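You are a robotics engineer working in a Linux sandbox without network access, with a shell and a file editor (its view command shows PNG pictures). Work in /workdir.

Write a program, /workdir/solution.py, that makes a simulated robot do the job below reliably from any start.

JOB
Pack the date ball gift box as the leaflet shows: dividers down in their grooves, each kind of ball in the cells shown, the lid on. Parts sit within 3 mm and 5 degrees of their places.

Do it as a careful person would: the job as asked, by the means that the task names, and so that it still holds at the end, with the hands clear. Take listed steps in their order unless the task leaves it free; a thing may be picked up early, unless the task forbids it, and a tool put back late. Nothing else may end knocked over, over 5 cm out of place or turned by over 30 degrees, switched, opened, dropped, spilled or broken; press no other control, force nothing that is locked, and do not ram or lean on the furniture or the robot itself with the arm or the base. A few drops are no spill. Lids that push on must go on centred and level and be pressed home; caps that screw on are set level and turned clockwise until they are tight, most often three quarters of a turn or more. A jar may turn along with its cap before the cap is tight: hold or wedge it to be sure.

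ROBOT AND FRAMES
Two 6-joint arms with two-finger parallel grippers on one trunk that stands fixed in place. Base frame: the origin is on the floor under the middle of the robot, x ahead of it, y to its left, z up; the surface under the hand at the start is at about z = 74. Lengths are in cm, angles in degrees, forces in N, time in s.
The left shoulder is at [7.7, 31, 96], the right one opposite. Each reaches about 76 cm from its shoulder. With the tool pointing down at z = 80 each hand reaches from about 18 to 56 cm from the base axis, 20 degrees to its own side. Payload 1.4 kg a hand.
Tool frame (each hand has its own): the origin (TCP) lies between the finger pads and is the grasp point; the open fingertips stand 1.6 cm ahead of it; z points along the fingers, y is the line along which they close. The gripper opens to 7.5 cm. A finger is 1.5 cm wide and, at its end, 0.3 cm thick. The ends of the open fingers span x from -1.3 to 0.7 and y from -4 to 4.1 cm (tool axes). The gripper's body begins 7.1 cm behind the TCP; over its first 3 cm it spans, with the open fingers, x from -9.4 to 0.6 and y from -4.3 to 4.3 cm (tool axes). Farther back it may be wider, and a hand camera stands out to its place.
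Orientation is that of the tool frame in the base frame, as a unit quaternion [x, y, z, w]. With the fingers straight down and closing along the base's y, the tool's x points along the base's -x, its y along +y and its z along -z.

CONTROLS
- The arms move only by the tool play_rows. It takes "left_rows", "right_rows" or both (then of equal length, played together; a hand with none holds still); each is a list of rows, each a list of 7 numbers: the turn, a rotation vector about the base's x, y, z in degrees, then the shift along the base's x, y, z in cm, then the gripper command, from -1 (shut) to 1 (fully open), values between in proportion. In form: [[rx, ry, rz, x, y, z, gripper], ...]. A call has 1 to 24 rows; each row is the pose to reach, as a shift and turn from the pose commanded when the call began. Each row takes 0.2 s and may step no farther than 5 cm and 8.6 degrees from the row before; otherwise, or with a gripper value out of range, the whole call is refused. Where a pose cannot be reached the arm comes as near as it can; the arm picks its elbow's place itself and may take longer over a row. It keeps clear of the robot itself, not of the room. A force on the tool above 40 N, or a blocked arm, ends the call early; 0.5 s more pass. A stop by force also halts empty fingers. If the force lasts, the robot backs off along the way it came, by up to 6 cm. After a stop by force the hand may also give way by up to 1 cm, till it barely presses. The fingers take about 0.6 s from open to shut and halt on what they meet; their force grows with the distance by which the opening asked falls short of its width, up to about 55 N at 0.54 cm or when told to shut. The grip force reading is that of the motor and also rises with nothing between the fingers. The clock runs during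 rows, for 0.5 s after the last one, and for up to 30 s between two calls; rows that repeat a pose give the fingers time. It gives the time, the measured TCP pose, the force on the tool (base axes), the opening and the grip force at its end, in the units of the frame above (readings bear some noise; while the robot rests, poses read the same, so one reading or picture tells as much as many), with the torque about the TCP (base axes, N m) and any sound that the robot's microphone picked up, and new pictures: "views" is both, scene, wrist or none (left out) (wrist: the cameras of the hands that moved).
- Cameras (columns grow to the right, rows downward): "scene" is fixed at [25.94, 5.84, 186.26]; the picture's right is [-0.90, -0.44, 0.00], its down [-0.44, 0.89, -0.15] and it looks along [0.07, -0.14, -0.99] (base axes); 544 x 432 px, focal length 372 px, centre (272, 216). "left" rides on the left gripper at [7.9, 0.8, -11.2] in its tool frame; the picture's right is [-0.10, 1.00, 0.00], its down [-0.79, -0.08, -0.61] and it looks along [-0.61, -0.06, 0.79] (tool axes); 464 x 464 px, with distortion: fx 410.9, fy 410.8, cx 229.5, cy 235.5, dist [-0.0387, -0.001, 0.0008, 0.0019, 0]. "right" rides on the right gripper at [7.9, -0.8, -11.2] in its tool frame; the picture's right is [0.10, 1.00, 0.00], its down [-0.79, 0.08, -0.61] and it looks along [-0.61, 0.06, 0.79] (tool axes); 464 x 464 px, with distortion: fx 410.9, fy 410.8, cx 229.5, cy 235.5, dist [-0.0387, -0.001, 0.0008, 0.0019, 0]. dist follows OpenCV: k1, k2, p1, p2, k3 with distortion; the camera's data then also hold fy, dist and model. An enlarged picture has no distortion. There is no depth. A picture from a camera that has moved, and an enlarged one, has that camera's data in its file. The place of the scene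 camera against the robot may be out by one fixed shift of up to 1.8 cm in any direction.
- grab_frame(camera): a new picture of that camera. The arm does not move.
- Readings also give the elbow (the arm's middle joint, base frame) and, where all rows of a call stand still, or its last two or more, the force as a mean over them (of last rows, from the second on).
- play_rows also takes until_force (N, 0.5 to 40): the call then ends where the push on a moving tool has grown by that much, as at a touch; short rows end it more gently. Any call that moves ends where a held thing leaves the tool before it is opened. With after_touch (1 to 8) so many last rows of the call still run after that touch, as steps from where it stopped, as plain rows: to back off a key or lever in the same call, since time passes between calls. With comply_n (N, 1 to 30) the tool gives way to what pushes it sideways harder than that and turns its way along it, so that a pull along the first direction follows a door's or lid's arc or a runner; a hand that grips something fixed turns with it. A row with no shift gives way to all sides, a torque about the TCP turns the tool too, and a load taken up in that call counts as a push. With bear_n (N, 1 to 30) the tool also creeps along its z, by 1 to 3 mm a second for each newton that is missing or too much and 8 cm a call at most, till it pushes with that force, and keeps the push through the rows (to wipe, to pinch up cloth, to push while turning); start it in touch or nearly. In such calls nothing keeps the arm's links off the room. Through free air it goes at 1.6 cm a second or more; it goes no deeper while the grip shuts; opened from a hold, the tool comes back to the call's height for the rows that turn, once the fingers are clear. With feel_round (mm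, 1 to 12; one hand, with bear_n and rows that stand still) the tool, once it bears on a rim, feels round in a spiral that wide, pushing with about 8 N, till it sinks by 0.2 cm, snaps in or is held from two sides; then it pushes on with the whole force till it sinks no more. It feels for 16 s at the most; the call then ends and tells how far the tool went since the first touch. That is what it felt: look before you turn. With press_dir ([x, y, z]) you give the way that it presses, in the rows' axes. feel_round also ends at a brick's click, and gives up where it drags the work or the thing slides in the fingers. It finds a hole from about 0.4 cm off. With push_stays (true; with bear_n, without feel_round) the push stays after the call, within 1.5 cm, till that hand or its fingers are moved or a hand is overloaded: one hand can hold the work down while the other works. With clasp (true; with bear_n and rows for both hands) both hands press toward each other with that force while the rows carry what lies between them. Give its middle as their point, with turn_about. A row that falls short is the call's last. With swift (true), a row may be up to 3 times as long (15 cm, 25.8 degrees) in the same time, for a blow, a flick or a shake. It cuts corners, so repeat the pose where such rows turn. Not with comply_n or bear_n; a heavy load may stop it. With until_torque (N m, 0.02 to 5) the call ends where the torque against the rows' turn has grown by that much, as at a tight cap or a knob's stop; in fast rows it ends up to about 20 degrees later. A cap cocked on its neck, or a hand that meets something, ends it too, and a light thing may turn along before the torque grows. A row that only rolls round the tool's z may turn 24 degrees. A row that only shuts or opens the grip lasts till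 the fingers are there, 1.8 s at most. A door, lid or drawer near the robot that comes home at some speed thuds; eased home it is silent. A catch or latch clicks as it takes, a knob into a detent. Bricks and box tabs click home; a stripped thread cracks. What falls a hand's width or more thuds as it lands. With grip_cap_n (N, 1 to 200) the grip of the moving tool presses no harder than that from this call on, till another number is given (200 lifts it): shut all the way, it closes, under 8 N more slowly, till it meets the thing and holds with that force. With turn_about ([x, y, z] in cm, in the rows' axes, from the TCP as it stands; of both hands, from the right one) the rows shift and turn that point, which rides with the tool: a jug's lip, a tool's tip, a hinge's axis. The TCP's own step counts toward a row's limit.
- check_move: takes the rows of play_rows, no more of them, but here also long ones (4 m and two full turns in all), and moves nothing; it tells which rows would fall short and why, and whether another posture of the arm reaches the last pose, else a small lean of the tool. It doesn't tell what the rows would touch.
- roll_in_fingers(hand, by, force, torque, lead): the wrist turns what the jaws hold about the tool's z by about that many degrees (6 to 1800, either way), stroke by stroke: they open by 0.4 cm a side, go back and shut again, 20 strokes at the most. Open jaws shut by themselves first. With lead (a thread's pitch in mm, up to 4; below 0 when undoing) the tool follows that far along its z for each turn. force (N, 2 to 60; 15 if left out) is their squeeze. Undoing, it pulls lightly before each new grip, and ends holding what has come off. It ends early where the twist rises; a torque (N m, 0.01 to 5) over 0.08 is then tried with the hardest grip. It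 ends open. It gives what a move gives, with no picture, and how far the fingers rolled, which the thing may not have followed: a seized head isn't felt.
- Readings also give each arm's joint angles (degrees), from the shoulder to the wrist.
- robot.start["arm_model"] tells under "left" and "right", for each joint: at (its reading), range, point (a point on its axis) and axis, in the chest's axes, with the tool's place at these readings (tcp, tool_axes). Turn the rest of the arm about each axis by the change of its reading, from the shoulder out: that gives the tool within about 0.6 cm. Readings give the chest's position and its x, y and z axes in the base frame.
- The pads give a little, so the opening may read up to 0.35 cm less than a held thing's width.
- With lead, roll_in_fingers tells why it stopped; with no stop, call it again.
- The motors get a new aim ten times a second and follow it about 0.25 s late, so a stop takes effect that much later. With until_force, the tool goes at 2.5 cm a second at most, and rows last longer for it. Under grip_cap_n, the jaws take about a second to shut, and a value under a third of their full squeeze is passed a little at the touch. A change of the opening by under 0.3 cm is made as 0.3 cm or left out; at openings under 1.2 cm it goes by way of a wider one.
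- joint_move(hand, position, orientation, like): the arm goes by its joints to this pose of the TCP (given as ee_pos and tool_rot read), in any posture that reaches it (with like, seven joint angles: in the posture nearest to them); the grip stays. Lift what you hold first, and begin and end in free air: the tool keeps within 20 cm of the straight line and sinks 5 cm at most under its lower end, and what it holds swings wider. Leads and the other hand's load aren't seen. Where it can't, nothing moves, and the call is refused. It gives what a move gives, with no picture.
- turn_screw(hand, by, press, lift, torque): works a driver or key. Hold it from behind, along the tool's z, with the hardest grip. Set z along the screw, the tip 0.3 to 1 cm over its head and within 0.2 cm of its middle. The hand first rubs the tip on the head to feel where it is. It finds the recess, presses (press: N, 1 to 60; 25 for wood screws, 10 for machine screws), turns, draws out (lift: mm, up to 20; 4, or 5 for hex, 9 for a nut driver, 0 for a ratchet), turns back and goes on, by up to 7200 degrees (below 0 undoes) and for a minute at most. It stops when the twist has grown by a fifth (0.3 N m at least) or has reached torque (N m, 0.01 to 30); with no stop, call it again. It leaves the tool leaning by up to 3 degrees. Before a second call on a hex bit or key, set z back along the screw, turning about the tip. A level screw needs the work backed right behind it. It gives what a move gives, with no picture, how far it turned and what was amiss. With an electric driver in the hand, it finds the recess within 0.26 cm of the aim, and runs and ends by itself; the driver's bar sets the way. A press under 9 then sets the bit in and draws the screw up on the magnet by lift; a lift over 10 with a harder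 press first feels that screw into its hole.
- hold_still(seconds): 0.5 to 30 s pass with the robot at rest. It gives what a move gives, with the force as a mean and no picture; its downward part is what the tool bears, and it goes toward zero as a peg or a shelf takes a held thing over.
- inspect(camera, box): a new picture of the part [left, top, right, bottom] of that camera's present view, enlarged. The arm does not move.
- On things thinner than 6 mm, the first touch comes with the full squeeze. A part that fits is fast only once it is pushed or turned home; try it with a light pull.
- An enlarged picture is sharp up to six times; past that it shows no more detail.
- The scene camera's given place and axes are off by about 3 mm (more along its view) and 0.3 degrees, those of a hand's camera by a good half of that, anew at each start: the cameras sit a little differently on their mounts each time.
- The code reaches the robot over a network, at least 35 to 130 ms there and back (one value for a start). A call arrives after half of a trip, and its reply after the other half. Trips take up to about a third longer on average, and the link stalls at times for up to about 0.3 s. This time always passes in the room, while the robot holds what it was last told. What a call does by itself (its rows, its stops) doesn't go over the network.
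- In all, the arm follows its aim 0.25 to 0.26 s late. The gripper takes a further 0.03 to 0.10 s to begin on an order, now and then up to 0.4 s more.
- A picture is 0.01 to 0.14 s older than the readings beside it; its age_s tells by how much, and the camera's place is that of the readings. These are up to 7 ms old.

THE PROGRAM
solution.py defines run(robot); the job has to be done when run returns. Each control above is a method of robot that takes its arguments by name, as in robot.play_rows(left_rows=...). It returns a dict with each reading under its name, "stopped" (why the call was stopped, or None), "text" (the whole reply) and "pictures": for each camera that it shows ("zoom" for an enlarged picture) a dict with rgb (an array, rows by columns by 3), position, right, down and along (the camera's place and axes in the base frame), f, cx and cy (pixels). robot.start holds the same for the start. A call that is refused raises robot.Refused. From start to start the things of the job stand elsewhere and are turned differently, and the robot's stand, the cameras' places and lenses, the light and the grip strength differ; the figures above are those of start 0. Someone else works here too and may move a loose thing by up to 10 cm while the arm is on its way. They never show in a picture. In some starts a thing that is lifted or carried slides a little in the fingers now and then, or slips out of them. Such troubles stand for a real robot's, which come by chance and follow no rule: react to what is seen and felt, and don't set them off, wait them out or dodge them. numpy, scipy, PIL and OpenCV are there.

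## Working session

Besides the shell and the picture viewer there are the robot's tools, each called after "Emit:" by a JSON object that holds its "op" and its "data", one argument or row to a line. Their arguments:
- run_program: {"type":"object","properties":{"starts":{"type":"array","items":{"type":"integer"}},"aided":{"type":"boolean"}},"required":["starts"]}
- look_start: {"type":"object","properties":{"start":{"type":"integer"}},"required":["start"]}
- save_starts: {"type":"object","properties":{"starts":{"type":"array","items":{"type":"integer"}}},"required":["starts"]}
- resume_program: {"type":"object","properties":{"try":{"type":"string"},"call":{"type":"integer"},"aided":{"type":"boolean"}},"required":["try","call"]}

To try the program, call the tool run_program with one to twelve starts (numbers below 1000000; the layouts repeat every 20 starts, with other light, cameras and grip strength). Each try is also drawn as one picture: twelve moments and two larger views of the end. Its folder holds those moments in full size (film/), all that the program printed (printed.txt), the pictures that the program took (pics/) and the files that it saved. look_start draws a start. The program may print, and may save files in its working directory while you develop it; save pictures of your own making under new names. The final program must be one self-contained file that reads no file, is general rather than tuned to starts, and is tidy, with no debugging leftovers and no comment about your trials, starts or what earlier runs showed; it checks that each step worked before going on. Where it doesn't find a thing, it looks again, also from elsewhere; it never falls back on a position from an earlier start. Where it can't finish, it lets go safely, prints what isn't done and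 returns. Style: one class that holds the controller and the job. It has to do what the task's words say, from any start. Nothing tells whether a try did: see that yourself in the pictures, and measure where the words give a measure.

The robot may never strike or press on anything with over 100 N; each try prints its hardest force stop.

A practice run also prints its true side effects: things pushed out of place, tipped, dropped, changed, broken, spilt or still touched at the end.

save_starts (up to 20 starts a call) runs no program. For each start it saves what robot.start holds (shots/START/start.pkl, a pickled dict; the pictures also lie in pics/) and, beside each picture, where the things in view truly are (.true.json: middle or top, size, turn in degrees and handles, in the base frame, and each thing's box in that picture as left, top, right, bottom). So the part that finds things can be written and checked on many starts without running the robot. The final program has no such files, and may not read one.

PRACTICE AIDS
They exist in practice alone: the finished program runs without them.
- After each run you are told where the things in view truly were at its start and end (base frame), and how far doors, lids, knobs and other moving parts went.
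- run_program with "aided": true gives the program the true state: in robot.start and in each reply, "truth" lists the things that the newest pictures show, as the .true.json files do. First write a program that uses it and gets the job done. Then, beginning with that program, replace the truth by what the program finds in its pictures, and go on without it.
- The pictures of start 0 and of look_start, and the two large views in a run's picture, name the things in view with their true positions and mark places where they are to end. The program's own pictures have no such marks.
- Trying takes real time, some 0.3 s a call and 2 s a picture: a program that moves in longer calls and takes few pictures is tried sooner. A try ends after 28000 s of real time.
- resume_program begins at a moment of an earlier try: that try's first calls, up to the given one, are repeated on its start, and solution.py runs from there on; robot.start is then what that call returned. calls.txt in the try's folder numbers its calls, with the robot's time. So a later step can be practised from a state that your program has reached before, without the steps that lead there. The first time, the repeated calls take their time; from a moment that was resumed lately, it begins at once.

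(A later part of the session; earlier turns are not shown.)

```bash
cd /workdir && cat src/a_geometry.py src/b_models.py
```

```text
"""Pack the date ball gift box: dividers, balls by the leaflet's key, lid.

Each part is a model made of blocks, fitted to the edges in the pictures. The fit also tells where
the hands truly are, so every close move is steered by what the cameras see. While one hand sets a
divider or the lid, the other hand's camera watches from the side. Lengths are in cm, angles in degrees.
"""
from itertools import product
from types import SimpleNamespace as Bag

import cv2
import numpy as np
from scipy.spatial.transform import Rotation as Rot

TABLE_Z = 74.0
PITCH, FLOOR, RIM = 4.6, 0.8, 3.0                # the box: cell size, height of its floor and its rim
CARD_HEIGHT, LONG_HALF, SHORT_HALF = 2.2, 14.0, 4.8
RACK_TOP, RACK_PITCH = 1.2, 3.09
LID_HEIGHT, KNOB_HEIGHT, LID_REST = 4.0, 2.2, 0.9
BALL_RADIUS, BALL_Z = 1.66, TABLE_Z + 1.85       # a ball lies on the table or on the thin tray
CELLS = np.array([(x, y, FLOOR + 1.6) for x in (PITCH / 2, -PITCH / 2) for y in PITCH * np.arange(2.5, -3, -1)])
FULL_OPENING, FINGER_TIP, ARM_GAP = 7.5, 1.6, 6.0
PLAIN, WOOD, RED, BLANK = range(4)               # what a block is made of; BLANK only hides things
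STEP_NEEDED = np.array([0.13, 0.10, 0.10])       # least step of redness, warmth, brightness at an edge
KINDS = ["coconut", "plain date", "sesame", "pistachio"]
PRINTED_TONES = np.array([(0.1, 0.12, -0.3), (0.32, 0.35, -1.3), (0.2, 0.37, -0.6), (0.08, 0.39, -0.9)])  # against paper
BALL_GRIP, FULL_GRIP, BALL_TILTS = 1.5, 200, np.arange(-14, 36, 7)
BALL_IN_HAND, KNOB_IN_HAND = np.array([-0.2, 0, 1.05]), np.array([-0.3, 0, 0.7])
HEAD_START = 0.45                                # by so much the end that the slant would carry astray goes in first
JOINTS = [0, 1, 3, 4, 5, 6]
SHOULDER, ELBOW = 1, 2                           # the shoulder raises and lowers the hand most exactly
JOINT_DRAG = np.array([0.22, 0.8, 0.48, 0.5, 0.55, 0.36])       # first guess of each joint's dead band
JOINT_SCATTER = np.array([0.07, 0.06, 0.13, 0.15, 0.13, 0.11])  # how exactly each joint can be set
JOINT_RUN_UP = np.array([0.3, 0.3, 0.4, 0.7, 0.6, 0.5])         # the shortest move that ends so exactly
JOINT_STIFFNESS = np.array([80, 80, 80, 10, 10, 10])            # N m per radian
HAND_SPHERES = np.array([(0, 0, -0.5, 3.5), (-2.5, 0, -4, 4.5), (-1.5, 0, -8.5, 5), (-7, 0, -8.5, 5),
                         (-4.4, 0, -14, 5), (7.9, 0, -11.2, 3)])
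UP = np.array([0.0, 0.0, 1.0])

# How far a fit may move a body: turns about, then shifts along, its own axes.
HAND_SLACK = (2.0, 2.0, 2.0, 0.6, 0.6, 0.6)
RESTING_SLACK = (0.01, 0.01, 0.7, 0.3, 0.3, 0.005)
RACKED_SLACK = (10.0, 0.1, 0.6, 0.2, 0.06, 0.01)
SEATED_SLACK = (1.0, 0.1, 0.3, 0.07, 0.04, 0.02)
PINCHED_SLACK = (0.5, 3.0, 0.5, 0.4, 0.15, 0.4)
KNOB_SLACK = (1.5, 1.5, 2.0, 0.3, 0.3, 0.3)
GROOVED_SLACK = (1.0, 2.0, 0.3, 0.07, 0.06, 0.5)


# ---------------------------------------------------------------- geometry

def frame(pos=(0, 0, 0), yaw=0.0, pitch=0.0, roll=0.0):
    T = np.eye(4)
    T[:3, :3] = Rot.from_euler("ZYX", [yaw, pitch, roll], degrees=True).as_matrix()
    T[:3, 3] = pos
    return T


def tool_frame(pos, yaw=0.0, tilt=0.0):
    """Fingers down, leaning forward by tilt in the direction yaw, with the camera behind them."""
    return frame(pos, yaw, 180 - tilt)


def turn(rotvec):
    return cv2.Rodrigues(np.radians(np.asarray(rotvec, float)))[0]


def inv(T):
    return np.linalg.inv(T)


def apply(T, points):
    return np.asarray(points, float) @ T[:3, :3].T + T[:3, 3]


def gap(A, B):
    """Turn and shift that take pose A to pose B, in the outer axes."""
    return np.r_[Rot.from_matrix(B[:3, :3] @ A[:3, :3].T).as_rotvec(degrees=True), B[:3, 3] - A[:3, 3]]


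def moved(T, step):
    M = np.eye(4)
    M[:3, :3] = turn(step[:3]) @ T[:3, :3]
    M[:3, 3] = T[:3, 3] + step[3:]
    return M


def raised(T, height):
    return frame(height * UP) @ T


def levelled(T, pivot=0.0):
    """The same pose turned upright about a point at this height in it."""
    return raised(frame(apply(T, pivot * UP), yaw_of(T)), -pivot)


def yaw_of(T):
    return np.degrees(np.arctan2(T[1, 0], T[0, 0]))


def bearing(vector):
    return np.degrees(np.arctan2(vector[1], vector[0]))


def wrap(angle, period=360):
    return (angle + period / 2) % period - period / 2


def norm(v):
    return np.linalg.norm(v, axis=-1)


def unit(v):
    return v / np.maximum(norm(v), 1e-9)[..., None]


def forward(arm, q):
    """Tool pose, Jacobian (per degree) and joint places of an arm at these joint angles."""
    R, p = arm.chest[:3, :3], arm.chest[:3, 3]
    axes, places = [], []
    for axis, point, angle in zip(arm.axes, arm.points, q - arm.zero):
        axes.append(R @ axis)
        places.append(R @ point + p)
        R = R @ turn(axis * angle)
        p = places[-1] - R @ point
    T = np.eye(4)
    T[:3, :3], T[:3, 3] = R @ arm.tool[:3, :3], R @ arm.tool[:3, 3] + p
    axes, places = np.array(axes), np.array(places)
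    return T, np.vstack([axes.T, np.radians(1) * np.cross(axes, T[:3, 3] - places).T]), places


def inverse(arm, goal, q, margin=2.0):
    """Joint angles for a pose, and by how much it is missed. The place counts for more than the turn."""
    weight = np.array([1, 1, 1, 5, 5, 5])
    low, high = arm.limits[:, 0] + margin, arm.limits[:, 1] - margin
    q = np.clip(q, low, high)
    for _ in range(40):
        T, J, _ = forward(arm, q)
        miss, J = gap(T, goal) * weight, J * weight[:, None]
        step = np.linalg.solve(J.T @ J + 1e-3 * np.eye(6), J.T @ miss)
        J = J * ~(((q <= low) & (step < 0)) | ((q >= high) & (step > 0)))
        step = np.linalg.solve(J.T @ J + 1e-3 * np.eye(6), J.T @ miss)
        q = np.clip(q + step * min(1, 20 / max(np.abs(step).max(), 1e-9)), low, high)
        if np.abs(step).max() < 1e-3:
            break
    return q, norm(miss)


def arm_spheres(arm, q):
    """Centres and radii of spheres that cover an arm from its elbow on."""
    T, _, places = forward(arm, q)
    links = np.vstack([np.linspace(places[2], places[3], 5), places[4]])
    return np.vstack([apply(T, HAND_SPHERES[:, :3]), links]), np.r_[HAND_SPHERES[:, 3], [5] * 6]


def body_gap(arm, T):
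    """The room that a hand at this pose has from the robot's mounting plate, trunk and shoulder."""
    centres = apply(T, HAND_SPHERES[:, :3])
    x, y, z = apply(inv(arm.chest), centres).T
    gaps = [norm(np.maximum(np.c_[x, np.abs(y), z] - corner, 0)) for corner in ((17.3, 99, -11.7), (17.3, 10, -6))]
    return (np.array(gaps + [norm((centres - arm.base)[:, :2]) - 6.5]) - HAND_SPHERES[:, 3]).min() - 1.7


def tip_frame(pos, yaw=0.0, tilt=0.0):
    """The tool's pose when the fingertips are at pos."""
    return tool_frame(pos, yaw, tilt) @ frame((0, 0, -FINGER_TIP))


def holding(point, in_hand, yaw, tilt):
    """The tool's pose when this point of the hand is at that point."""
    return tool_frame(point, yaw, tilt) @ frame(-in_hand)


def paced(start, poses):
    """The same poses, with more put between those that lie too far apart for a row."""
    rows = []
    for T in poses:
        step = gap(start, T)
        n = int(max(norm(step[:3]) / 8.2, norm(step[3:]) / 4.6)) + 1
        rows += [moved(start, step * k / n) for k in range(1, n + 1)]
        start = T
    return rows


def rest_angles(arm, goal):
    """Joint angles from which a pose is best sought: the elbow up, the arm swung toward it."""
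    side, radial = np.sign(arm.axes[0][2]), bearing(goal[:3, 3] - arm.base)
    return np.array([side * radial, 35, 75, 60, 90, side * wrap(radial - bearing(goal[:3, 1]) + 90)])


def swing(arm, T):
    return np.kron(np.eye(2), frame(yaw=bearing(T[:3, 3] - arm.base))[:3, :3])


def slant(arm, T):
    """How far a thing at this pose moves along its own x and y for each cm that the shoulder raises it."""
    r = (T[:3, 3] - arm.base) @ T[:3, :3]
    return r[:2] * -r[2] / norm(r[:2]) ** 2


def true_pose(arm, read):
    """Where the hand is when its motors read this pose. The error swings round with the arm."""
    return moved(read, swing(arm, read) @ arm.bias)


def read_pose(arm, true):
    read = true
    for _ in range(3):
        read = moved(true, -swing(arm, read) @ arm.bias)
    return read


def viewpoint(arm, target, heading, elevation, distance):
    """The pose of a hand whose camera has the target in the upper part of its picture, clear of the fingers."""
    sight = arm.hand.mount[:3, :3] @ unit(np.array([0, -0.3, 1]))
    T = tool_frame((0, 0, 0), heading, 90 - elevation - np.degrees(np.arctan2(-sight[0], sight[2])))
    T[:3, 3] = target - T[:3, :3] @ (arm.hand.mount[:3, 3] + distance * sight)
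    return T

# ---------------------------------------------------------------- models of the parts

def block(x, y, z, stuff, bevel=0.0):
    return [min(x), min(y), min(z), max(x), max(y), max(z), stuff, bevel]


def make_shape(blocks, ends=(), step=0.8):
    """A model made of blocks, with points strung along its edges. The ends are the points by which it is lined up."""
    blocks = np.array(blocks, float)
    rows = []
    for b, a in product(blocks, range(3)):
        length = b[3 + a] - b[a]
        if b[6] == BLANK or length < 0.22:
            continue
        n = max(1, round(length / (step if length > 3 else step / 2)))
        for signs, k in product(product((-1, 1), repeat=2), range(n)):
            outward = np.insert(signs, a, 0)
            point = (b[:3] + b[3:6] + outward * (b[3:6] - b[:3])) / 2
            point[a] = b[a] + length * (k + 0.5) / n
            rows.append([*point, *np.eye(3)[a], *outward, length / n, b[6], b[7]])
    rows = np.array(rows).reshape(-1, 12)
    points, axes, outward = rows[:, :3], rows[:, 3:6], rows[:, 6:9]
    across, filled = np.cross(axes, outward), 0
    for probe in (outward, -outward, across, -across):
        p = (points + 0.01 * probe)[:, None]
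        within = ((p > blocks[:, :3]) & (p < blocks[:, 3:6])).all(2)
        filled = filled + (within & (blocks[:, 6] == rows[:, 10:11])).any(1)
    rows = rows[filled % 2 == 1]
    return Bag(blocks=blocks, points=rows[:, :3], axes=rows[:, 3:6], outward=rows[:, 6:9], span=rows[:, 9],
               stuff=rows[:, 10], bevel=rows[:, 11], ends=np.array(list(ends), float))


def between(half, cuts, width):
    """The stretches that remain of -half..half when slots of this width are cut at these places."""
    ends = [-half] + [c + s * width / 2 for c in cuts for s in (-1, 1)] + [half]
    return list(zip(ends[::2], ends[1::2]))


def box_shape():
    blocks = [block((-5.8, 5.8), (-15, 15), (0, FLOOR), WOOD, 0.1)]
    for s in (-1, 1):
        blocks += [block((s * 4.9, s * 5.3), (-14.5, 14.5), (FLOOR, RIM), WOOD, 0.05),
                   block((-4.9, 4.9), (s * 14.1, s * 14.5), (FLOOR, RIM), WOOD, 0.05)]
        for z, width in (((FLOOR, RIM - 0.2), 0.42), ((RIM - 0.2, RIM), 0.62)):
            blocks += [block((s * 4.6, s * 4.9), y, z, WOOD) for y in between(14.1, PITCH * np.arange(-2, 3), width)]
            blocks += [block(x, (s * 13.8, s * 14.1), z, WOOD) for x in between(4.6, [0], width)]
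    return make_shape(blocks)


def divider_shape(long):
    """Along x, standing on z = 0. The long one has five slots from above, a short one has one from below."""
    half, cuts = (LONG_HALF, PITCH * np.arange(-2, 3)) if long else (SHORT_HALF, [0])
    layers = [((0, 1.07), [], 0), ((1.07, 2.0), cuts, 0.42), ((2.0, CARD_HEIGHT), cuts, 0.62)]
    blocks = [block(x, (-0.145, 0.145), z if long else CARD_HEIGHT - np.array(z), RED)
              for z, slots, width in layers for x in between(half, slots, width)]
    return make_shape(blocks, [(-half, 0, 0), (half, 0, 0)], 0.6)


def rack_shape():
    middle = -2.5 * RACK_PITCH
    blocks = [block((-14.85, 14.85), (middle - 9.38, middle + 9.38), (0, RACK_TOP), WOOD, 0.3)]
    for s, y in product((-1, 1), between(9.25, RACK_PITCH * np.arange(-2.5, 3), 0.6)):
        blocks.append(block((s * 2.2, s * 3.4), middle + np.array(y), (RACK_TOP, RACK_TOP + 0.7), WOOD))
    return make_shape(blocks)


def lid_shape():
    top = LID_HEIGHT
    blocks = [block((-5.73, 5.73), (-0.8, 0.8), (top, top + 0.03), WOOD),
              block((-1.3, 1.3), (-1.3, 1.3), (top, top + KNOB_HEIGHT), BLANK)]
    for s in (-1, 1):
        blocks += [block((s * 5.4, s * 5.7), (-14.9, 14.9), (0, top), RED),
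                   block((-5.4, 5.4), (s * 14.6, s * 14.9), (0, top), RED),
                   block((s * 4.2, s * 5.4), (-14.6, 14.6), (top - 0.3, top), RED),
                   block((-4.2, 4.2), (s * 13.4, s * 14.6), (top - 0.3, top), RED),
                   block((s * 5.7, s * 5.73), (-0.8, 0.8), (0, top), WOOD)]
    return make_shape(blocks, product((-5.4, 5.4), (-14.6, 14.6), [0]))


def ball_shape():
    return make_shape([block((-r, r), (-r, r), (-h, h), BLANK) for r, h in ((1.7, 0.6), (1.2, 1.6))], [(0, 0, 0)])


def gripper_hulls(width, own):
    """Corners of convex pieces that cover a gripper, in its tool frame."""
    sections = [(1.9, -1.0, 0.8, 0.5), (-1.6, -3.0, 1.1, 1.15), (-5.2, -5.4, 1.5, 2.8), (-7.1, -9.4, 1.6, 3.1)]
    hulls = [[(x, s * (width / 2 + y), z) for z, front, back, thick in pair for x in (front, back) for y in (-0.2, thick)]
             for s in (-1, 1) for pair in zip(sections, sections[1:])]
    hulls.append(list(product((-9.4, -0.5 if own else 1.6), (-5.2, 5.2), (-6.6, -10.2))))
    return hulls if own else hulls + [list(product((-8, -1), (-3.5, 3.5), (-10, -22))),
                                      list(product((-1, 10), (-3, 3), (-9, -14)))]


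def body(name, shape, local, parent=None, slack=None):
    """Something with a pose, which may ride on another body."""
    return Bag(name=name, shape=shape, local=local, parent=parent, slack=slack, seen=False, kind=None)


def pose_of(thing):
    return thing.local if thing.parent is None else pose_of(thing.parent) @ thing.local


def rides_on(thing, other):
    return thing is other or (thing.parent is not None and rides_on(thing.parent, other))


def attach(thing, parent, slack):
    pose = pose_of(thing)
    thing.parent, thing.slack = parent, slack
    thing.local = pose if parent is None else inv(pose_of(parent)) @ pose
```

```bash
cd /workdir && cat src/c_vision.py src/cc_balls.py src/d_setup.py
```

```text
# ---------------------------------------------------------------- pictures

def camera_frame(picture):
    T = np.eye(4)
    T[:3, :3] = Rot.from_matrix(np.c_[picture["right"], picture["down"], picture["along"]]).as_matrix()
    T[:3, 3] = picture["position"]
    return T


def make_view(picture, eye, hands=(), clutter=()):
    """A picture, with the body that its camera rides on, and the hands and things that may block its sight."""
    view = Bag(rgb=np.asarray(picture["rgb"], np.float32), eye=eye, hands=hands, clutter=clutter,
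               dist=picture.get("dist"), f=np.array([picture["f"], picture.get("fy", picture["f"])], float),
               centre=np.array([picture["cx"], picture["cy"]]) - 0.5)
    return aimed(view)


def aimed(view):
    """Bring the camera's pose and the mask of the grippers up to date."""
    view.pose = pose_of(view.eye) @ view.eye.mount
    view.blind = np.zeros(view.rgb.shape[:2], np.uint8)
    for hand in view.hands:
        for corners in gripper_hulls(hand.width, hand is view.eye):
            pixels, depth = project(view, apply(hand.local, corners))
            if depth.min() > 1:
                cv2.fillConvexPoly(view.blind, cv2.convexHull(pixels.astype(np.int32)), 255)
    return view


def project(view, points):
    """Pixels and depths of points given in the base frame."""
    p = (np.asarray(points, float) - view.pose[:3, 3]) @ view.pose[:3, :3]
    xy = p[..., :2] / np.maximum(p[..., 2:], 0.01)
    if view.dist is not None:
        k1, k2, p1, p2 = view.dist[:4]
        x, y = np.clip(xy[..., 0], -1.5, 1.5), np.clip(xy[..., 1], -1.5, 1.5)
        r2 = x * x + y * y
        k = 1 + k1 * r2 + k2 * r2 * r2
        xy = np.stack([x * k + 2 * p1 * x * y + p2 * (r2 + 2 * x * x),
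                       y * k + 2 * p2 * x * y + p1 * (r2 + 2 * y * y)], -1)
    return xy * view.f + view.centre, p[..., 2]


def rays(view, pixels):
    xy = (np.asarray(pixels, float).reshape(-1, 2) - view.centre) / view.f
    if view.dist is not None:
        xy = cv2.undistortPoints(xy[:, None], np.eye(3), np.asarray(view.dist, float))[:, 0]
    return unit(np.c_[xy, np.ones(len(xy))] @ view.pose[:3, :3].T)


def at_height(view, pixels, z):
    eye, sight = view.pose[:3, 3], rays(view, pixels)
    return eye + sight * ((z - eye[2]) / np.minimum(sight[:, 2], -1e-3))[:, None]


def inside(view, pixels, margin=0):
    h, w = view.rgb.shape[:2]
    return ((pixels >= margin) & (pixels <= np.array([w - 1, h - 1]) - margin)).all(-1)


def sample(image, pixels):
    flat = np.clip(pixels.reshape(-1, 2), -9, 9999).astype(np.float32)
    grid = np.vstack([flat, np.zeros((1024 - len(flat) % 1024, 2), np.float32)]).reshape(-1, 1024, 2)
    out = cv2.remap(image, grid, None, cv2.INTER_LINEAR, borderMode=cv2.BORDER_REPLICATE)
    return out.reshape((-1,) + image.shape[2:])[:len(flat)].reshape(pixels.shape[:-1] + image.shape[2:])


def tones(rgb):
    """Redness, warmth and log brightness of colours."""
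    r, g, b = rgb[..., 0] + 4, rgb[..., 1] + 4, rgb[..., 2] + 4
    return np.stack([(r - g) / (r + g), (r - b) / (r + b), np.log(r + g + b)], -1)


def is_red(t):
    return (t[..., 0] > 0.3) & (t[..., 1] < t[..., 0] + 0.18)


def is_wood(t):
    return (t[..., 1] > 0.14) & (t[..., 1] > t[..., 0] + 0.06)


def cast(origin, dirs, parts):
    """What rays meet first: the distance, the stuff, and the axis of the face."""
    dist, stuff, face = np.full(len(dirs), 1e3), np.full(len(dirs), PLAIN), np.full(len(dirs), 2)
    for part in parts:
        pose, b = pose_of(part), part.shape.blocks.astype(np.float32)
        o, d = apply(inv(pose), origin).astype(np.float32), (dirs @ pose[:3, :3]).astype(np.float32)
        d = 1 / np.where(np.abs(d) < 1e-7, 1e-7, d)
        t0, t1 = d * (b[:, :3].min(0) - o), d * (b[:, 3:6].max(0) - o)
        some = np.flatnonzero(np.minimum(t0, t1).max(1) < np.maximum(t0, t1).min(1))
        t0, t1 = (d[some].T[:, :, None] * (corner - o).T[:, None] for corner in (b[:, :3], b[:, 3:6]))
        near = np.minimum(t0, t1)
        enter = near.max(0)
        enter = np.where((enter < np.maximum(t0, t1).min(0)) & (enter > 0), enter, 1e4)
        rows, first = np.arange(len(some)), enter.argmin(1)
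        hit = enter[rows, first] < dist[some]
        rows, first, some = rows[hit], first[hit], some[hit]
        dist[some], stuff[some], face[some] = enter[rows, first], b[first, 6], near[:, rows, first].argmax(0)
    return dist, stuff, face


def subset(bag, keep):
    return Bag(**{name: value[keep] for name, value in vars(bag).items()})


def edges(view, parts):
    """The edges that a view should show, and the step of tone expected across each."""
    eye, found = view.pose[:3, 3], []
    solids = parts + [thing for thing in view.clutter if not any(thing is part for part in parts)]
    for i, part in enumerate(parts):
        s, pose = part.shape, pose_of(part)
        sight = unit(s.points - apply(inv(pose), eye))
        side = np.cross(sight, s.axes)
        facing = (sight * s.outward < 0).sum(1)
        outline = unit(side) * np.sign((side * s.outward).sum(1))[:, None]
        rounded = s.points + s.bevel[:, None] * (np.where(facing[:, None] == 1, outline, unit(s.outward)) - s.outward)
        e = Bag(sharp=apply(pose, s.points), point=apply(pose, rounded), side=unit(side) @ pose[:3, :3].T,
                along=s.axes @ pose[:3, :3].T, span=s.span, own=s.stuff, part=np.full(len(side), i))
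        found.append(subset(e, (facing > 0) & (norm(side) > 0.15)))
    e = Bag(**{name: np.concatenate([vars(f)[name] for f in found]) for name in vars(found[0])})
    e.pixel, e.depth = project(view, e.point)
    e = subset(e, inside(view, e.pixel, 4) & (e.depth > 3) & (sample(view.blind, e.pixel) == 0))
    e = subset(e, cast(eye, unit(e.sharp - eye), solids)[0] > norm(e.sharp - eye) - 0.06)
    e.scale, far = view.f[0] / e.depth, norm(e.sharp - eye)
    off = e.side * np.maximum(0.04, 1.2 / e.scale)[:, None]
    (d0, s0, f0), (d1, s1, f1) = (cast(eye, unit(e.sharp + s * off - eye), solids) for s in (-1, 1))
    seen = ((d0 < far + 0.6) & (s0 == e.own)) | ((d1 < far + 0.6) & (s1 == e.own))
    seen &= (np.minimum(d0, d1) > far - 0.6) & (s0 != BLANK) & (s1 != BLANK)
    recess = (f0 == f1) & (f0 != 2) & (s0 == WOOD) & (np.abs(d0 - d1) > 0.22)
    e.tone = np.select([(s0 == RED) != (s1 == RED), s0 != s1, (f0 != f1) | recess], [0, 1, 2], -1)
    e.sign = np.select([e.tone == 0, e.tone == 1, recess], [2 * (s1 == RED) - 1, 2 * (s1 == WOOD) - 1, np.sign(d0 - d1)],
                       1 * (f1 == 2) - 1 * (f0 == 2))
    e.stuff = np.c_[s0, s1]
    e = subset(e, seen & (e.tone >= 0))
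    tangent = (project(view, e.point + 0.05 * e.along)[0] - e.pixel) / 0.05
    e.normal = unit(tangent)[:, ::-1] * [1, -1]
    e.normal *= np.sign(((project(view, e.point + 0.05 * e.side)[0] - e.pixel) * e.normal).sum(1))[:, None]
    e.half = unit(tangent) * np.minimum(0.35 * e.span * norm(tangent), 9)[:, None]
    return e


def measure(view, e, reach):
    """Up to three offsets across each edge, within reach, where the picture has the expected step."""
    r = int(np.clip(reach * np.median(e.scale), 2, 60)) + 3
    across, rows = np.arange(-r, r + 1), np.arange(len(e.pixel))
    line = e.pixel[:, None] + across[None, :, None] * e.normal[:, None]
    colour = sample(view.rgb, line[:, :, None] + np.linspace(-1, 1, 7)[:, None] * e.half[:, None, None]).mean(2)
    slope = norm(colour[:, 2:] - colour[:, :-2])
    before, at, after = slope[:, 1:-3], slope[:, 2:-2], slope[:, 3:-1]
    t = tones(colour)
    sides = t[:, 1:-5], t[:, 5:-1]
    step = (sides[1] - sides[0])[rows, :, e.tone]
    step = np.where(e.sign[:, None] == 0, np.abs(step), step * e.sign[:, None]) / STEP_NEEDED[e.tone, None]
    good = (at > before) & (at >= after) & (at > 5) & (step > 1) & inside(view, line[:, 3:-3], 3)
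    good &= sample(view.blind, line[:, 3:-3]) == 0
    for side, other, stuff in zip(sides, sides[::-1], e.stuff.T[:, :, None]):
        good &= np.select([stuff == RED, stuff == WOOD, e.tone[:, None] == 1],
                          [is_red(side), is_wood(side), side[..., 1] < 0.55 * other[..., 1]], True)
    offset = across[3:-3] + 0.5 * (before - after) / np.minimum(before - 2 * at + after, -1e-6)
    merit = np.where(good, at * np.minimum(step, 2), 0)
    best = np.argsort(-merit, axis=1)[:, :3]
    merit, offset = merit[rows[:, None], best], offset[rows[:, None], best]
    return np.where(merit > 0.3 * merit[:, :1], offset, 1e3)


def fit(views, parts, reaches, rigid=False):
    """Move the parts and the cameras, each within its slack, till the models lie on the pictures' edges.

    With rigid, the parts that ride on the first stay as they are on it.
    Each part and view is told how many of its edge points were found, and what share of the expected ones.
    """
    free = [view.eye for view in views] + (parts[:1] if rigid else parts)
    bodies = list({id(b): b for b in free if b.slack is not None}.values())
    start = [b.local.copy() for b in bodies]
    stiff = np.diag(1 / np.concatenate([b.slack for b in bodies]) ** 2)
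    for item in parts + views:
        item.found, item.share = 0, 0.0
    for reach in reaches:
        rows = []
        for k, view in enumerate(views):
            e = edges(aimed(view), parts)
            e = subset(e, (e.tone < 2) | (reach < 0.4) | ((e.span < 0.65) & (reach < 1.2)))
            if not len(e.pixel):
                continue
            offsets = measure(view, e, reach)
            lateral = ((e.pixel - view.centre) / view.f * e.normal).sum(1)
            pull = np.c_[e.normal, -lateral] * e.scale[:, None] @ view.pose[:3, :3].T
            columns = []
            for b in bodies:
                T = pose_of(b)
                share = np.array([rides_on(p, b) for p in parts], float)[e.part] - rides_on(view.eye, b)
                twist = np.radians(1) * np.cross(e.point - T[:3, 3], pull)
                columns.append(share[:, None] * np.c_[twist @ T[:3, :3], pull @ T[:3, :3]])
            rows.append((np.hstack(columns), offsets, e.scale, e.part, np.full(len(offsets), k), e.tone))
        if not rows:
            return
        J, offsets, scale, owner, source, tone = (np.concatenate(column) for column in zip(*rows))
        drift = np.concatenate([gap(np.eye(4), inv(T) @ b.local) for b, T in zip(bodies, start)])
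        x = np.zeros(len(drift))
        for shrink in (1.5, 1.2, 1.0, 0.8, 0.65, 0.5, 0.4, 0.4):
            miss = offsets - (J @ x)[:, None]
            miss = miss[np.arange(len(miss)), np.abs(miss).argmin(1)]
            weight = np.clip(1 - (miss / np.maximum(reach * shrink * scale, 1.2)) ** 2, 0, 1) ** 2
            weight /= 0.5 ** 2 + (max(0.03, 0.3 * reach) * scale) ** 2
            x = np.linalg.solve(J.T @ (J * weight[:, None]) + stiff, J.T @ (weight * (miss + J @ x)) - stiff @ drift)
        for b, step in zip(bodies, x.reshape(-1, 6)):
            b.local = b.local @ moved(np.eye(4), step)
    counted = np.where(np.array([part.name == "box" for part in parts])[owner], tone > 0, tone < 2)
    for items, index in ((parts, owner), (views, source)):
        for i, item in enumerate(items):
            item.found = int((counted & (index == i) & (weight > 0)).sum())
            item.share = item.found / max((counted & (index == i)).sum(), 1)
    for view in views:
        aimed(view)


def step_maps(view, spread):
    """For redness and warmth and twelve directions: whether the picture has such a step close by."""
    t = tones(cv2.GaussianBlur(view.rgb, (0, 0), 0.8))
    kernel = cv2.getStructuringElement(cv2.MORPH_ELLIPSE, (2 * spread + 1,) * 2)
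    maps = []
    for k, kind in enumerate((is_red(t), is_wood(t))):
        dx, dy = (cv2.Sobel(np.ascontiguousarray(t[..., k]), cv2.CV_32F, *order) for order in ((1, 0), (0, 1)))
        strength = np.clip(np.hypot(dx, dy) / (3 * STEP_NEEDED[k]) - 0.4, 0, 1)
        strength *= cv2.dilate(kind.astype(np.uint8), np.ones((5, 5), np.uint8))
        angle = np.degrees(np.arctan2(dy, dx))
        for direction in range(0, 360, 30):
            near = cv2.dilate(strength * (np.abs(wrap(angle - direction)) < 27), kernel)
            maps.append(cv2.GaussianBlur(near, (0, 0), 0.5 * spread))
    return np.array(maps)


def seek(view, parts, span, swing, step):
    """Level poses of a group of parts, within span and swing of the first one's, that suit the outlines best."""
    pose = pose_of(parts[0])
    e = edges(aimed(view), parts)
    e = subset(e, e.tone < 2)
    if len(e.pixel) < 15:
        return []
    e = subset(e, np.unique(np.linspace(0, len(e.pixel) - 1, 140).astype(int)))
    maps = step_maps(view, int(np.clip(0.5 * step * np.median(e.scale), 1, 12)))
    shifts = np.array(list(product(np.arange(-span, span + 1e-6, step), repeat=2)))
    shifts = np.c_[shifts, np.zeros(len(shifts))]
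    results = []
    for yaw in np.linspace(-swing, swing, 2 * int(swing / (4 * step)) + 3):
        about = frame(pose[:3, 3], yaw) @ frame(-pose[:3, 3])
        points = apply(about, e.point)
        tangent = project(view, apply(about, e.point + 0.05 * e.along))[0] - project(view, points)[0]
        angle = bearing((e.normal * e.sign[:, None]).T) + bearing(tangent.T) - bearing(e.half.T)
        pixel = project(view, points + shifts[:, None])[0]
        within = inside(view, pixel)
        x, y = np.moveaxis(np.where(within[..., None], pixel + 0.5, 0).astype(int), -1, 0)
        score = (maps[12 * e.tone + np.round(angle / 30).astype(int) % 12, y, x] * within).mean(1)
        results += [(score[k], frame(shifts[k]) @ about @ pose) for k in np.argsort(-score)[:40]]
    best = []
    for score, T in sorted(results, key=lambda result: -result[0]):
        if len(best) < 3 and all(norm(T[:3, 3] - other[:3, 3]) > 1.5 for _, other in best):
            best.append((score, T))
    return best


# ---------------------------------------------------------------- balls and the leaflet's key

def edge_field(view, faint):
    """The doubled direction of the change of colour at each pixel: of length near 1 where it is more than faint."""
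    colour = cv2.GaussianBlur(np.log(view.rgb + 20), (0, 0), 0.9)
    dx, dy = (cv2.Sobel(colour, cv2.CV_32F, *order, scale=1 / 8) for order in ((1, 0), (0, 1)))
    xx, xy, yy = (dx * dx).sum(2), (dx * dy).sum(2), (dy * dy).sum(2)
    return np.dstack([xx - yy, 2 * xy]) / (xx + yy + faint * np.sqrt(xx + yy) + 1e-6)[..., None]


def rings(view, centres, radii, count):
    """Pixels along spokes round these centres, which spokes are in sight, and their directions."""
    sight = unit(centres - view.pose[:3, 3])
    u, angles = unit(np.cross(sight, view.pose[:3, 0])), np.linspace(0, 2 * np.pi, count, endpoint=False)[:, None]
    spokes = np.cos(angles) * u[..., None, :] + np.sin(angles) * np.cross(sight, u)[..., None, :]
    pixels = project(view, centres[..., None, None, :] + np.array(radii)[:, None] * spokes[..., None, :])[0]
    return pixels, (inside(view, pixels, 2) & (sample(view.blind, pixels) == 0)).all(-1), spokes


def roundness(field, pixels):
    """How well the picture's edges run round the rings, from -1 to 1 for each of their pixels."""
    tangent = unit(np.roll(pixels, 1, -3) - np.roll(pixels, -1, -3))
    (x, y), (cos, sin) = np.moveaxis(tangent, -1, 0), np.moveaxis(sample(field, pixels), -1, 0)
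    return (y * y - x * x) * cos - 2 * x * y * sin


def outline(view, centre):
    """Fit a circle to the ball near this centre. Its size in the picture tells how far off it is."""
    eye, offsets, field = view.pose[:3, 3], np.linspace(-0.5, 0.5, 51), edge_field(view, 0.05)
    grid = np.array(list(product(np.linspace(-1, 1, 11), np.linspace(-1, 1, 11), np.linspace(-0.4, 0.4, 5))))
    for reach in (0.3, 0.1, 0.04):
        pixels, clear, spokes = rings(view, centre, BALL_RADIUS + offsets, 72)
        if clear.mean() < 0.35:
            return None
        match, axes = np.maximum(roundness(field, pixels)[clear], 0) ** 2, spokes[[0, 18]]
        at = np.interp(reach * (grid[:, :2] @ axes @ spokes[clear].T + grid[:, 2:]), offsets, np.arange(51))
        best = reach * grid[np.interp(at + 51 * np.arange(len(match)), np.arange(match.size), match.ravel()).sum(1).argmax()]
        centre = eye + (centre + best[:2] @ axes - eye) * BALL_RADIUS / (BALL_RADIUS + best[2])
    pixels, clear, _ = rings(view, centre, BALL_RADIUS + np.linspace(-0.1, 0.1, 5), 72)
    if (roundness(edge_field(view, 0.004), pixels)[clear].max(1) > 0.72).sum() < 0.7 * max(clear.sum(), 32):
        return None
    return centre


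def trace(views, centre, reach):
    """The place, within reach of this centre, where a ball suits the edges of all views best; and how well in each."""
    grid = np.array(list(product(np.linspace(-1, 1, 11), repeat=3)))
    fields = [cv2.GaussianBlur(edge_field(view, 0.05), (0, 0), 0.03 * view.f[0] / norm(centre - view.pose[:3, 3]))
              for view in views]
    for share in (1, 0.3):
        centres = centre + share * grid * reach
        match = [roundness(field, rings(view, centres, [BALL_RADIUS], 60)[0]) for view, field in zip(views, fields)]
        match = (np.maximum(match, 0) ** 2).mean((2, 3))
        best = match.sum(0).argmax()
        centre = centres[best]
    return centre, match[:, best]


def kind_of(view, centre):
    """Which kind a ball is, by its hue against the grey around it."""
    colour = sample(view.rgb, rings(view, centre, BALL_RADIUS * np.linspace(0.1, 1.6, 16), 72)[0])
    around = tones(colour[:, -4:].reshape(-1, 3))
    grey = np.median(around[around[:, 1] <= np.median(around[:, 1])], 0)
    redness, warmth, _ = tones(colour[:, :7].mean((0, 1))) - (grey if grey[1] < 0.1 else 0)
    return 0 if warmth < 0.12 else 1 if redness > 0.465 * warmth else 2 if redness > 0.18 * warmth else 3


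def pinpoint(guess, spread, sightings):
    """A ball's centre from a guess and from (camera, centre) pairs. These tell the direction better than the range."""
    weight = np.diag(1 / np.array(spread) ** 2)
    moment = weight @ guess
    for eye, centre in sightings:
        along = np.outer(*[unit(centre - eye)] * 2)
        more = (np.eye(3) - along) / (0.005 * norm(centre - eye)) ** 2 + along / (0.025 * norm(centre - eye)) ** 2
        weight, moment = weight + more, moment + more @ centre
    return np.linalg.solve(weight, moment)


def spot_balls(view, near=None, span=0.0):
    """The centres of the balls that lie about in a view, all or those within a span of a point."""
    middle = at_height(view, view.centre * [1, 0.5], BALL_Z)[0] if near is None else near
    size = view.f[0] / norm(middle - view.pose[:3, 3])
    grid = np.arange(0, len(view.rgb), max(2.0, 0.2 * size))
    centres = at_height(view, np.array(list(product(grid, grid))), middle[2])
    centres = centres[norm(centres - view.pose[:3, 3]) < 70]
    if near is not None:
        centres = centres[norm(centres - near) < span]
    pixels, clear, _ = rings(view, centres, [BALL_RADIUS], 24)
    match = roundness(cv2.GaussianBlur(edge_field(view, 0.01), (0, 0), 0.08 * size), pixels)[..., 0]
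    score = (match * clear).sum(1) / np.maximum(clear.sum(1), 16)
    balls = []
    while len(score) and score.max() > (0.4 if near is None else 0.25):
        balls.append(outline(view, centres[score.argmax()]))
        score[norm(centres - centres[score.argmax()]) < 2.8] = 0
    return [centre for centre in balls if centre is not None]


def read_key(view):
    """The kind of ball that the leaflet's picture from above shows in each cell, or None."""
    ink = (tones(cv2.GaussianBlur(view.rgb, (0, 0), 1))[..., 1] > 0.24).astype(np.uint8)
    ink = cv2.morphologyEx(ink, cv2.MORPH_CLOSE, np.ones((3, 3), np.uint8))
    plan = np.float32([(5.8, 15), (-5.8, 15), (5.8, -15), (-5.8, -15)])
    disc = np.array([p for p in product(np.linspace(-1, 1, 7), repeat=2) if norm(np.array(p)) <= 1])
    least, key = 0.055, None
    for contour in cv2.findContours(ink, cv2.RETR_LIST, cv2.CHAIN_APPROX_SIMPLE)[0]:
        corners = cv2.approxPolyDP(cv2.convexHull(contour), 0.03 * cv2.arcLength(contour, True), True)[:, 0]
        if len(corners) != 4 or cv2.contourArea(contour) < 1200 or not inside(view, corners, 3).all():
            continue
        sight = rays(view, corners)
        sides = np.argsort(-bearing(sight.T)).reshape(2, 2)
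        order = [k for side in sides for k in side[np.argsort(-sight[side, 2])]]
        warp = cv2.getPerspectiveTransform(plan, np.float32(corners[order]))
        cells, paper = (tones(np.median(sample(view.rgb, cv2.perspectiveTransform(np.float32(points), warp)), 1))
                        for points in (CELLS[:, None, :2] + disc, [plan * (1.5, 0.8)]))
        for gain in np.linspace(0.8, 1.25, 10):
            unlike = norm((gain * (cells - paper)[:, None] - PRINTED_TONES) * (1.6, 1, 0.2))
            if unlike.min(1).max() < least:
                least, key = unlike.min(1).max(), unlike.argmin(1).tolist()
    return key

# ---------------------------------------------------------------- the robot

def sense(arm, reply):
    """Take in an arm's readings. The place of the tool is given more finely than the joint angles."""
    q = np.array(reply[arm.name + "_joint angles"])[JOINTS]
    T, J, _ = forward(arm, q)
    arm.q = q + np.linalg.pinv(J[3:]) @ (reply[arm.name + "_ee_pos"] - T[:3, 3])
    arm.read = forward(arm, arm.q)[0]
    arm.hand.local, arm.hand.width = true_pose(arm, arm.read), reply[arm.name + "_grip_width"]


def make_arm(start, name):
    model, picture = start["arm_model"][name], start["pictures"][name]
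    chest, tool = frame(start["chest position"]), frame(model["tcp"])
    chest[:3, :3] = np.array(start["chest axes"]).T
    tool[:3, :3] = Rot.from_matrix(np.array(model["tool_axes"]).T).as_matrix()
    axes, points, zero, limits = (np.array(model[key], float)[JOINTS] for key in ("axis", "point", "at", "range"))
    arm = Bag(name=name, chest=chest, tool=tool, axes=unit(axes), points=points, zero=zero, limits=limits,
              base=apply(chest, points[0]), hand=body(name, None, None, slack=HAND_SLACK), opening=FULL_OPENING,
              adrift=False, sag=np.zeros(6), drag=JOINT_DRAG, site="park", bias=np.zeros(6), biases={})
    sense(arm, start)
    arm.hand.mount = inv(arm.read) @ camera_frame(picture)
    arm.command, arm.lens = arm.read, make_view(picture, arm.hand)
    return arm
```

```bash
cd /workdir && cat devtail.py build.py summ.py tr.py ed.py
```

```text
# ---- development harness
import pickle, time, copy, os
np.set_printoptions(precision=2, suppress=True, linewidth=170)
_N = [0]
_P = [None]
def draw(view, parts, k=1):
    im = cv2.resize(view.rgb.astype(np.uint8), None, fx=k, fy=k, interpolation=cv2.INTER_CUBIC)
    e = edges(aimed(view), parts)
    for p, h, t in zip(e.pixel, e.half, e.tone):
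        a, b = ((p - 0.5 * h + .5) * k - .5) * 16, ((p + 0.5 * h + .5) * k - .5) * 16
        cv2.line(im, tuple(a.astype(int)), tuple(b.astype(int)), [(0, 255, 0), (0, 0, 255), (0, 255, 255)][t], 1, cv2.LINE_AA, 4)
    return im
_fit = fit
def fit(views, parts, reaches, *a, **k):
    n = _N[0] = _N[0] + 1
    keep = [v.rgb for v in views]
    for v in views: v.rgb = v.rgb.astype(np.uint8)
    pickle.dump((views, parts, reaches, a, k), open(f'fit{n:03d}.pkl', 'wb'))
    for v, r in zip(views, keep): v.rgb = r
    before = [v.eye.local for v in views]; t = time.process_time()
    out = _fit(views, parts, reaches, *a, **k)
    print(f' fit{n:03d} c{_P[0].robot.n} {time.process_time()-t:.1f}s', ' '.join(f'{p.name[:3]}:{p.found}/{p.share:.2f}' for p in parts[:1]+parts[1:][-1:]),
          *[f'{v.eye.name[0]}={v.share:.2f}{gap(b, v.eye.local)}' for b, v in zip(before, views)])
    cv2.imwrite(f'fit{n:03d}.jpg', np.hstack([draw(v, parts) for v in views if v.rgb.shape[0] == 464])[..., ::-1])
    return out
class Spy:
    def __init__(s, robot): s.r, s.start, s.Refused, s.n, s.log = robot, robot.start, robot.Refused, 0, []
    def __getattr__(s, name):
        def call(**kw):
            r = getattr(s.r, name)(**kw); s.n += 1
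            if r.get('stopped') or 'out of reach' in r['text']: print(' !!', s.n, name, r['stopped'], [l for l in r['text'].split('\n') if 'reach' in l or 'stop' in l])
            s.log.append((name, kw, {k: v for k, v in r.items() if k != 'pictures'}))
            if 'left_ee_pos' in r: s.last = r
            if r.get('truth'):
                s.truth = r['truth']; s.box = [b for b in s.truth if b['name'] == 'wooden gift box'] or s.__dict__.get('box')
            return r
        return call
_drive = Packer.drive
def drive(self, arm, path, free):
    q0 = arm.q; ok = _drive(self, arm, path, free)
    if VERBOSE: print(f'  {arm.name[0]} c{self.robot.n} dq{path[-1]-q0} err{arm.q-path[-1]} xyz{(arm.read-forward(arm,path[-1])[0])[:3,3]}', 'sd', round(arm.sag[1],2), round(arm.drag[1],2))
    return ok
Packer.drive = drive
VERBOSE = True
_offset, _landing, _bear = Packer.offset, Packer.landing, Packer.bear
def true_offset(P, part, place):
    t = getattr(P.robot, '__dict__', {}).get('truth') or []
    box = P.robot.__dict__.get('box')
    if not box or part.kind is None: return []
    B = frame((*box[0]['centre'][:2], 74), wrap(box[0]['yaw'] + 90, 180)) @ place
    c = [apply(inv(B), b['centre']) for b in t if 'ball' in b['name']]
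    return ['true', min(c, key=norm)] if c and min(map(norm, c)) < 3 else []
def offset(self, part, place):
    import sys
    o = _offset(self, part, place); who = sys._getframe(1).f_code.co_name
    if who not in ('landing', 'line_up', 'enter'): print(who, o.ravel(), *true_offset(self, part, place))
    return o
def landing(self, *a):
    import sys
    r = _landing(self, *a)
    if sys._getframe(1).f_code.co_name == 'line_up': print('align', round(r[0], 2), r[1].ravel())
    return r
def bear(self, arm, goal, force, point):
    r = _bear(self, arm, goal, force, point); print('bear', force, np.array(self.robot.last[arm.name + '_ft_force']), gap(goal, arm.read)); return r
Packer.offset, Packer.landing, Packer.bear = offset, landing, bear
_sink = Packer.sink
def sink(self, arm, angle):
    _sink(self, arm, angle); self.sunk = True
_watch = Packer.watch
def watch(self, arm, part, coarse=False):
    r = _watch(self, arm, part, coarse)
    if self.__dict__.pop('sunk', 0) and part.kind is None:
        loc = inv(self.box.local) @ pose_of(part); k = [d is part for d in self.dividers]
        pl = frame((0, 0, RIM)) if part is self.lid else frame((0, 0, RIM), 90) if k[0] else frame((0, PITCH * (k.index(True) - 3), RIM))
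        print('enter', _offset(self, part, pl).ravel(), r)
    if not r: print('watch failed')
    return r
Packer.sink, Packer.watch = sink, watch
_take, _let, _survey = Packer.take_ball, Packer.let_go, Packer.survey
def take_ball(self, arm, ball, tilt):
    print('take', arm.name, KINDS[ball.kind], ball.local[:3, 3], tilt); ok = _take(self, arm, ball, tilt)
    print('took', ok, 'width', arm.hand.width, 'force', self.robot.last[arm.name + '_finger_force'], 'in hand', ball.local[:3, 3]); return ok
def survey(self):
    _survey(self); print('surveyed', len(self.loose()), [(b.kind, *b.local[:2, 3].round().astype(int).tolist()) for b in self.loose()])
Packer.take_ball, Packer.survey = take_ball, survey
_pin = pinpoint
def pinpoint(guess, spread, sightings):
    c = _pin(guess, spread, sightings); print(' pin', c, 'seen', *[s - c for e, s in sightings[-2:]]); return c
def keep(P, tag, view):
    v = copy.deepcopy(view); v.rgb = v.rgb.astype(np.uint8)
    pickle.dump(v, open(f'view_{tag}_{P.robot.n:03d}.pkl', 'wb'))
def checkpoint(P):
    r, P.robot = P.robot, None
    pickle.dump((vars(P), _N[0]), open(f'state{r.n:03d}.pkl', 'wb')); P.robot = r
    print('== checkpoint', r.n)
def wrapped(name):
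    f = getattr(Packer, name)
    def g(self, *a, **k):
        checkpoint(self); print('==', name, *[x for x in a if isinstance(x, (int, str, tuple, np.integer))])
        return f(self, *a, **k)
    setattr(Packer, name, g)
for _n in CHECKS:
    if hasattr(Packer, _n): wrapped(_n)
def run(robot):
    import sys
    out, sys.stdout = sys.stdout, open('dev.txt', 'w', buffering=1)
    spy = Spy(robot)
    try:
        if RESUME:
            P = _P[0] = Packer.__new__(Packer); state, _N[0] = pickle.load(open(RESUME, 'rb')); vars(P).update(state); P.robot = spy
            spy.n = int(RESUME[-7:-4])
        else:
            P = _P[0] = Packer(spy)
        exec(SCRIPT, {**globals(), "P": P}) if SCRIPT else P.pack()
    except Exception as e:
        import traceback; traceback.print_exc(file=sys.stdout); print('FAILED', repr(e), file=out)
    finally:
        pickle.dump(spy.log, open('log.pkl', 'wb'))
        sys.stdout = out
        print('cpu', round(time.process_time()), 'calls', spy.n)
_spot = spot_balls
def spot_balls(view, near=None, span=0.0):
    r = _spot(view, near, span)
    if near is not None and not r:
        view.near = near.copy(), span; keep(_P[0], 'miss', view); print('missed', _P[0].robot.n)
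    return r
"""python3 build.py [final] [resume=path] [script=code]"""
import sys,glob
src=''.join(open(f).read() for f in sorted(glob.glob('/workdir/src/*.py')))
o=dict(a.split('=',1) if '=' in a else (a,True) for a in sys.argv[1:])
if 'final' not in o:
    src+=f"\nRESUME={o.get('resume')!r}\nSCRIPT={o.get('script')!r}\nCHECKS=['set_divider','place_ball','close_lid','relay']\n"+open('/workdir/devtail.py').read()
    if 'quiet' in o: src+="\nVERBOSE=False\n"
open('/workdir/solution.py','w').write(src)
compile(src,'solution.py','exec'); print(len(src.split('\n')),'lines')
"""python3 summ.py run[_start] ... : a few lines per try"""
import sys,re,glob,numpy as np
for a in sys.argv[1:]:
  r,*st=a.split('_')
  for d in sorted(glob.glob(f'/workdir/runs/{int(r):03d}_start{st[0] if st else "*"}')):
    try: t=open(d+'/dev.txt').read()
    except Exception: continue
    M=re.findall(r'== checkpoint (\d+)\n== (\S+) ?(.*)',t); Bd=re.split(r'== checkpoint \d+\n',t)[1:]
    end=max(map(int,re.findall(r' c(\d+) ',t) or [0])); out=[]
    for k,(m,body) in enumerate(zip(M,Bd)):
        L=body.split('\n'); c=lambda p: sum(l.startswith(p) for l in L)
        n=(int(M[k+1][0]) if k+1<len(M) else end)-int(m[0])
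        b=[int(l.split()[1]) for l in L if l.startswith('bear')]
        s=f"{m[0]}:{ {'set_divider':'D','place_ball':'B','close_lid':'LID','relay':'R'}.get(m[1],m[1])}{m[2].split()[-1] if m[2] else ''}"
        arm=[l.split()[1][0] for l in L if l.startswith('take ')]
        if m[1]=='place_ball' and arm: s+=arm[0]+m[2].split()[0]
        s+=f'({n}'+(f' p{c("enter")}' if c('enter')>1 else '')+(f' {max(b)}N' if b else '')+(f' !{c(" !!")}' if c(' !!') else '')+(' miss' if c('took False') else '')
        for l in L:
            if l.startswith('rests'):
                v=[np.array(x.split(),float) for x in re.findall(r'\[([^\]]*)\]',l)]; s+=' '+'/'.join(f'{np.hypot(*x[:2]):.2f}' for x in v)
        out.append(s+')')
    print(d.split('/')[-1],' '.join(out))
    if 'Traceback' in t: print('  ',t.strip().split('\n')[-1])
"""python3 tr.py rundir : changes of the true state"""
import sys,pickle,numpy as np
log=pickle.load(open(sys.argv[1]+'/log.pkl','rb')); last={}
for n,(name,kw,r) in enumerate(log):
    for t in r.get('truth') or []:
        if t['name'] in ('wooden gift box','window lid','divider rest','steel tray','tray','leaflet','lid board') :
            c=np.array([*t['centre'],t['yaw']/4]); k=t['name']
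            if k in last and np.abs(c-last[k]).max()>0.25: print(n+1,name,k,last[k],'->',c)
            if k not in last or np.abs(c-last[k]).max()>0.25: last[k]=c
def sub(p,old,new):
    s=open(p).read(); assert s.count(old)==1,(p,old,s.count(old)); open(p,'w').write(s.replace(old,new))
def cut(p,a,b,new):
    s=open(p).read(); i=s.index(a); j=s.index(b,i) if b else len(s); open(p,'w').write(s[:i]+new+s[j:])
A,B,C,CC,D,E_,F,G=['/workdir/src/'+n for n in ('a_geometry.py','b_models.py','c_vision.py','cc_balls.py','d_setup.py','e_arms.py','f_job.py','g_balls.py')]
T='/workdir/devtail.py'
```

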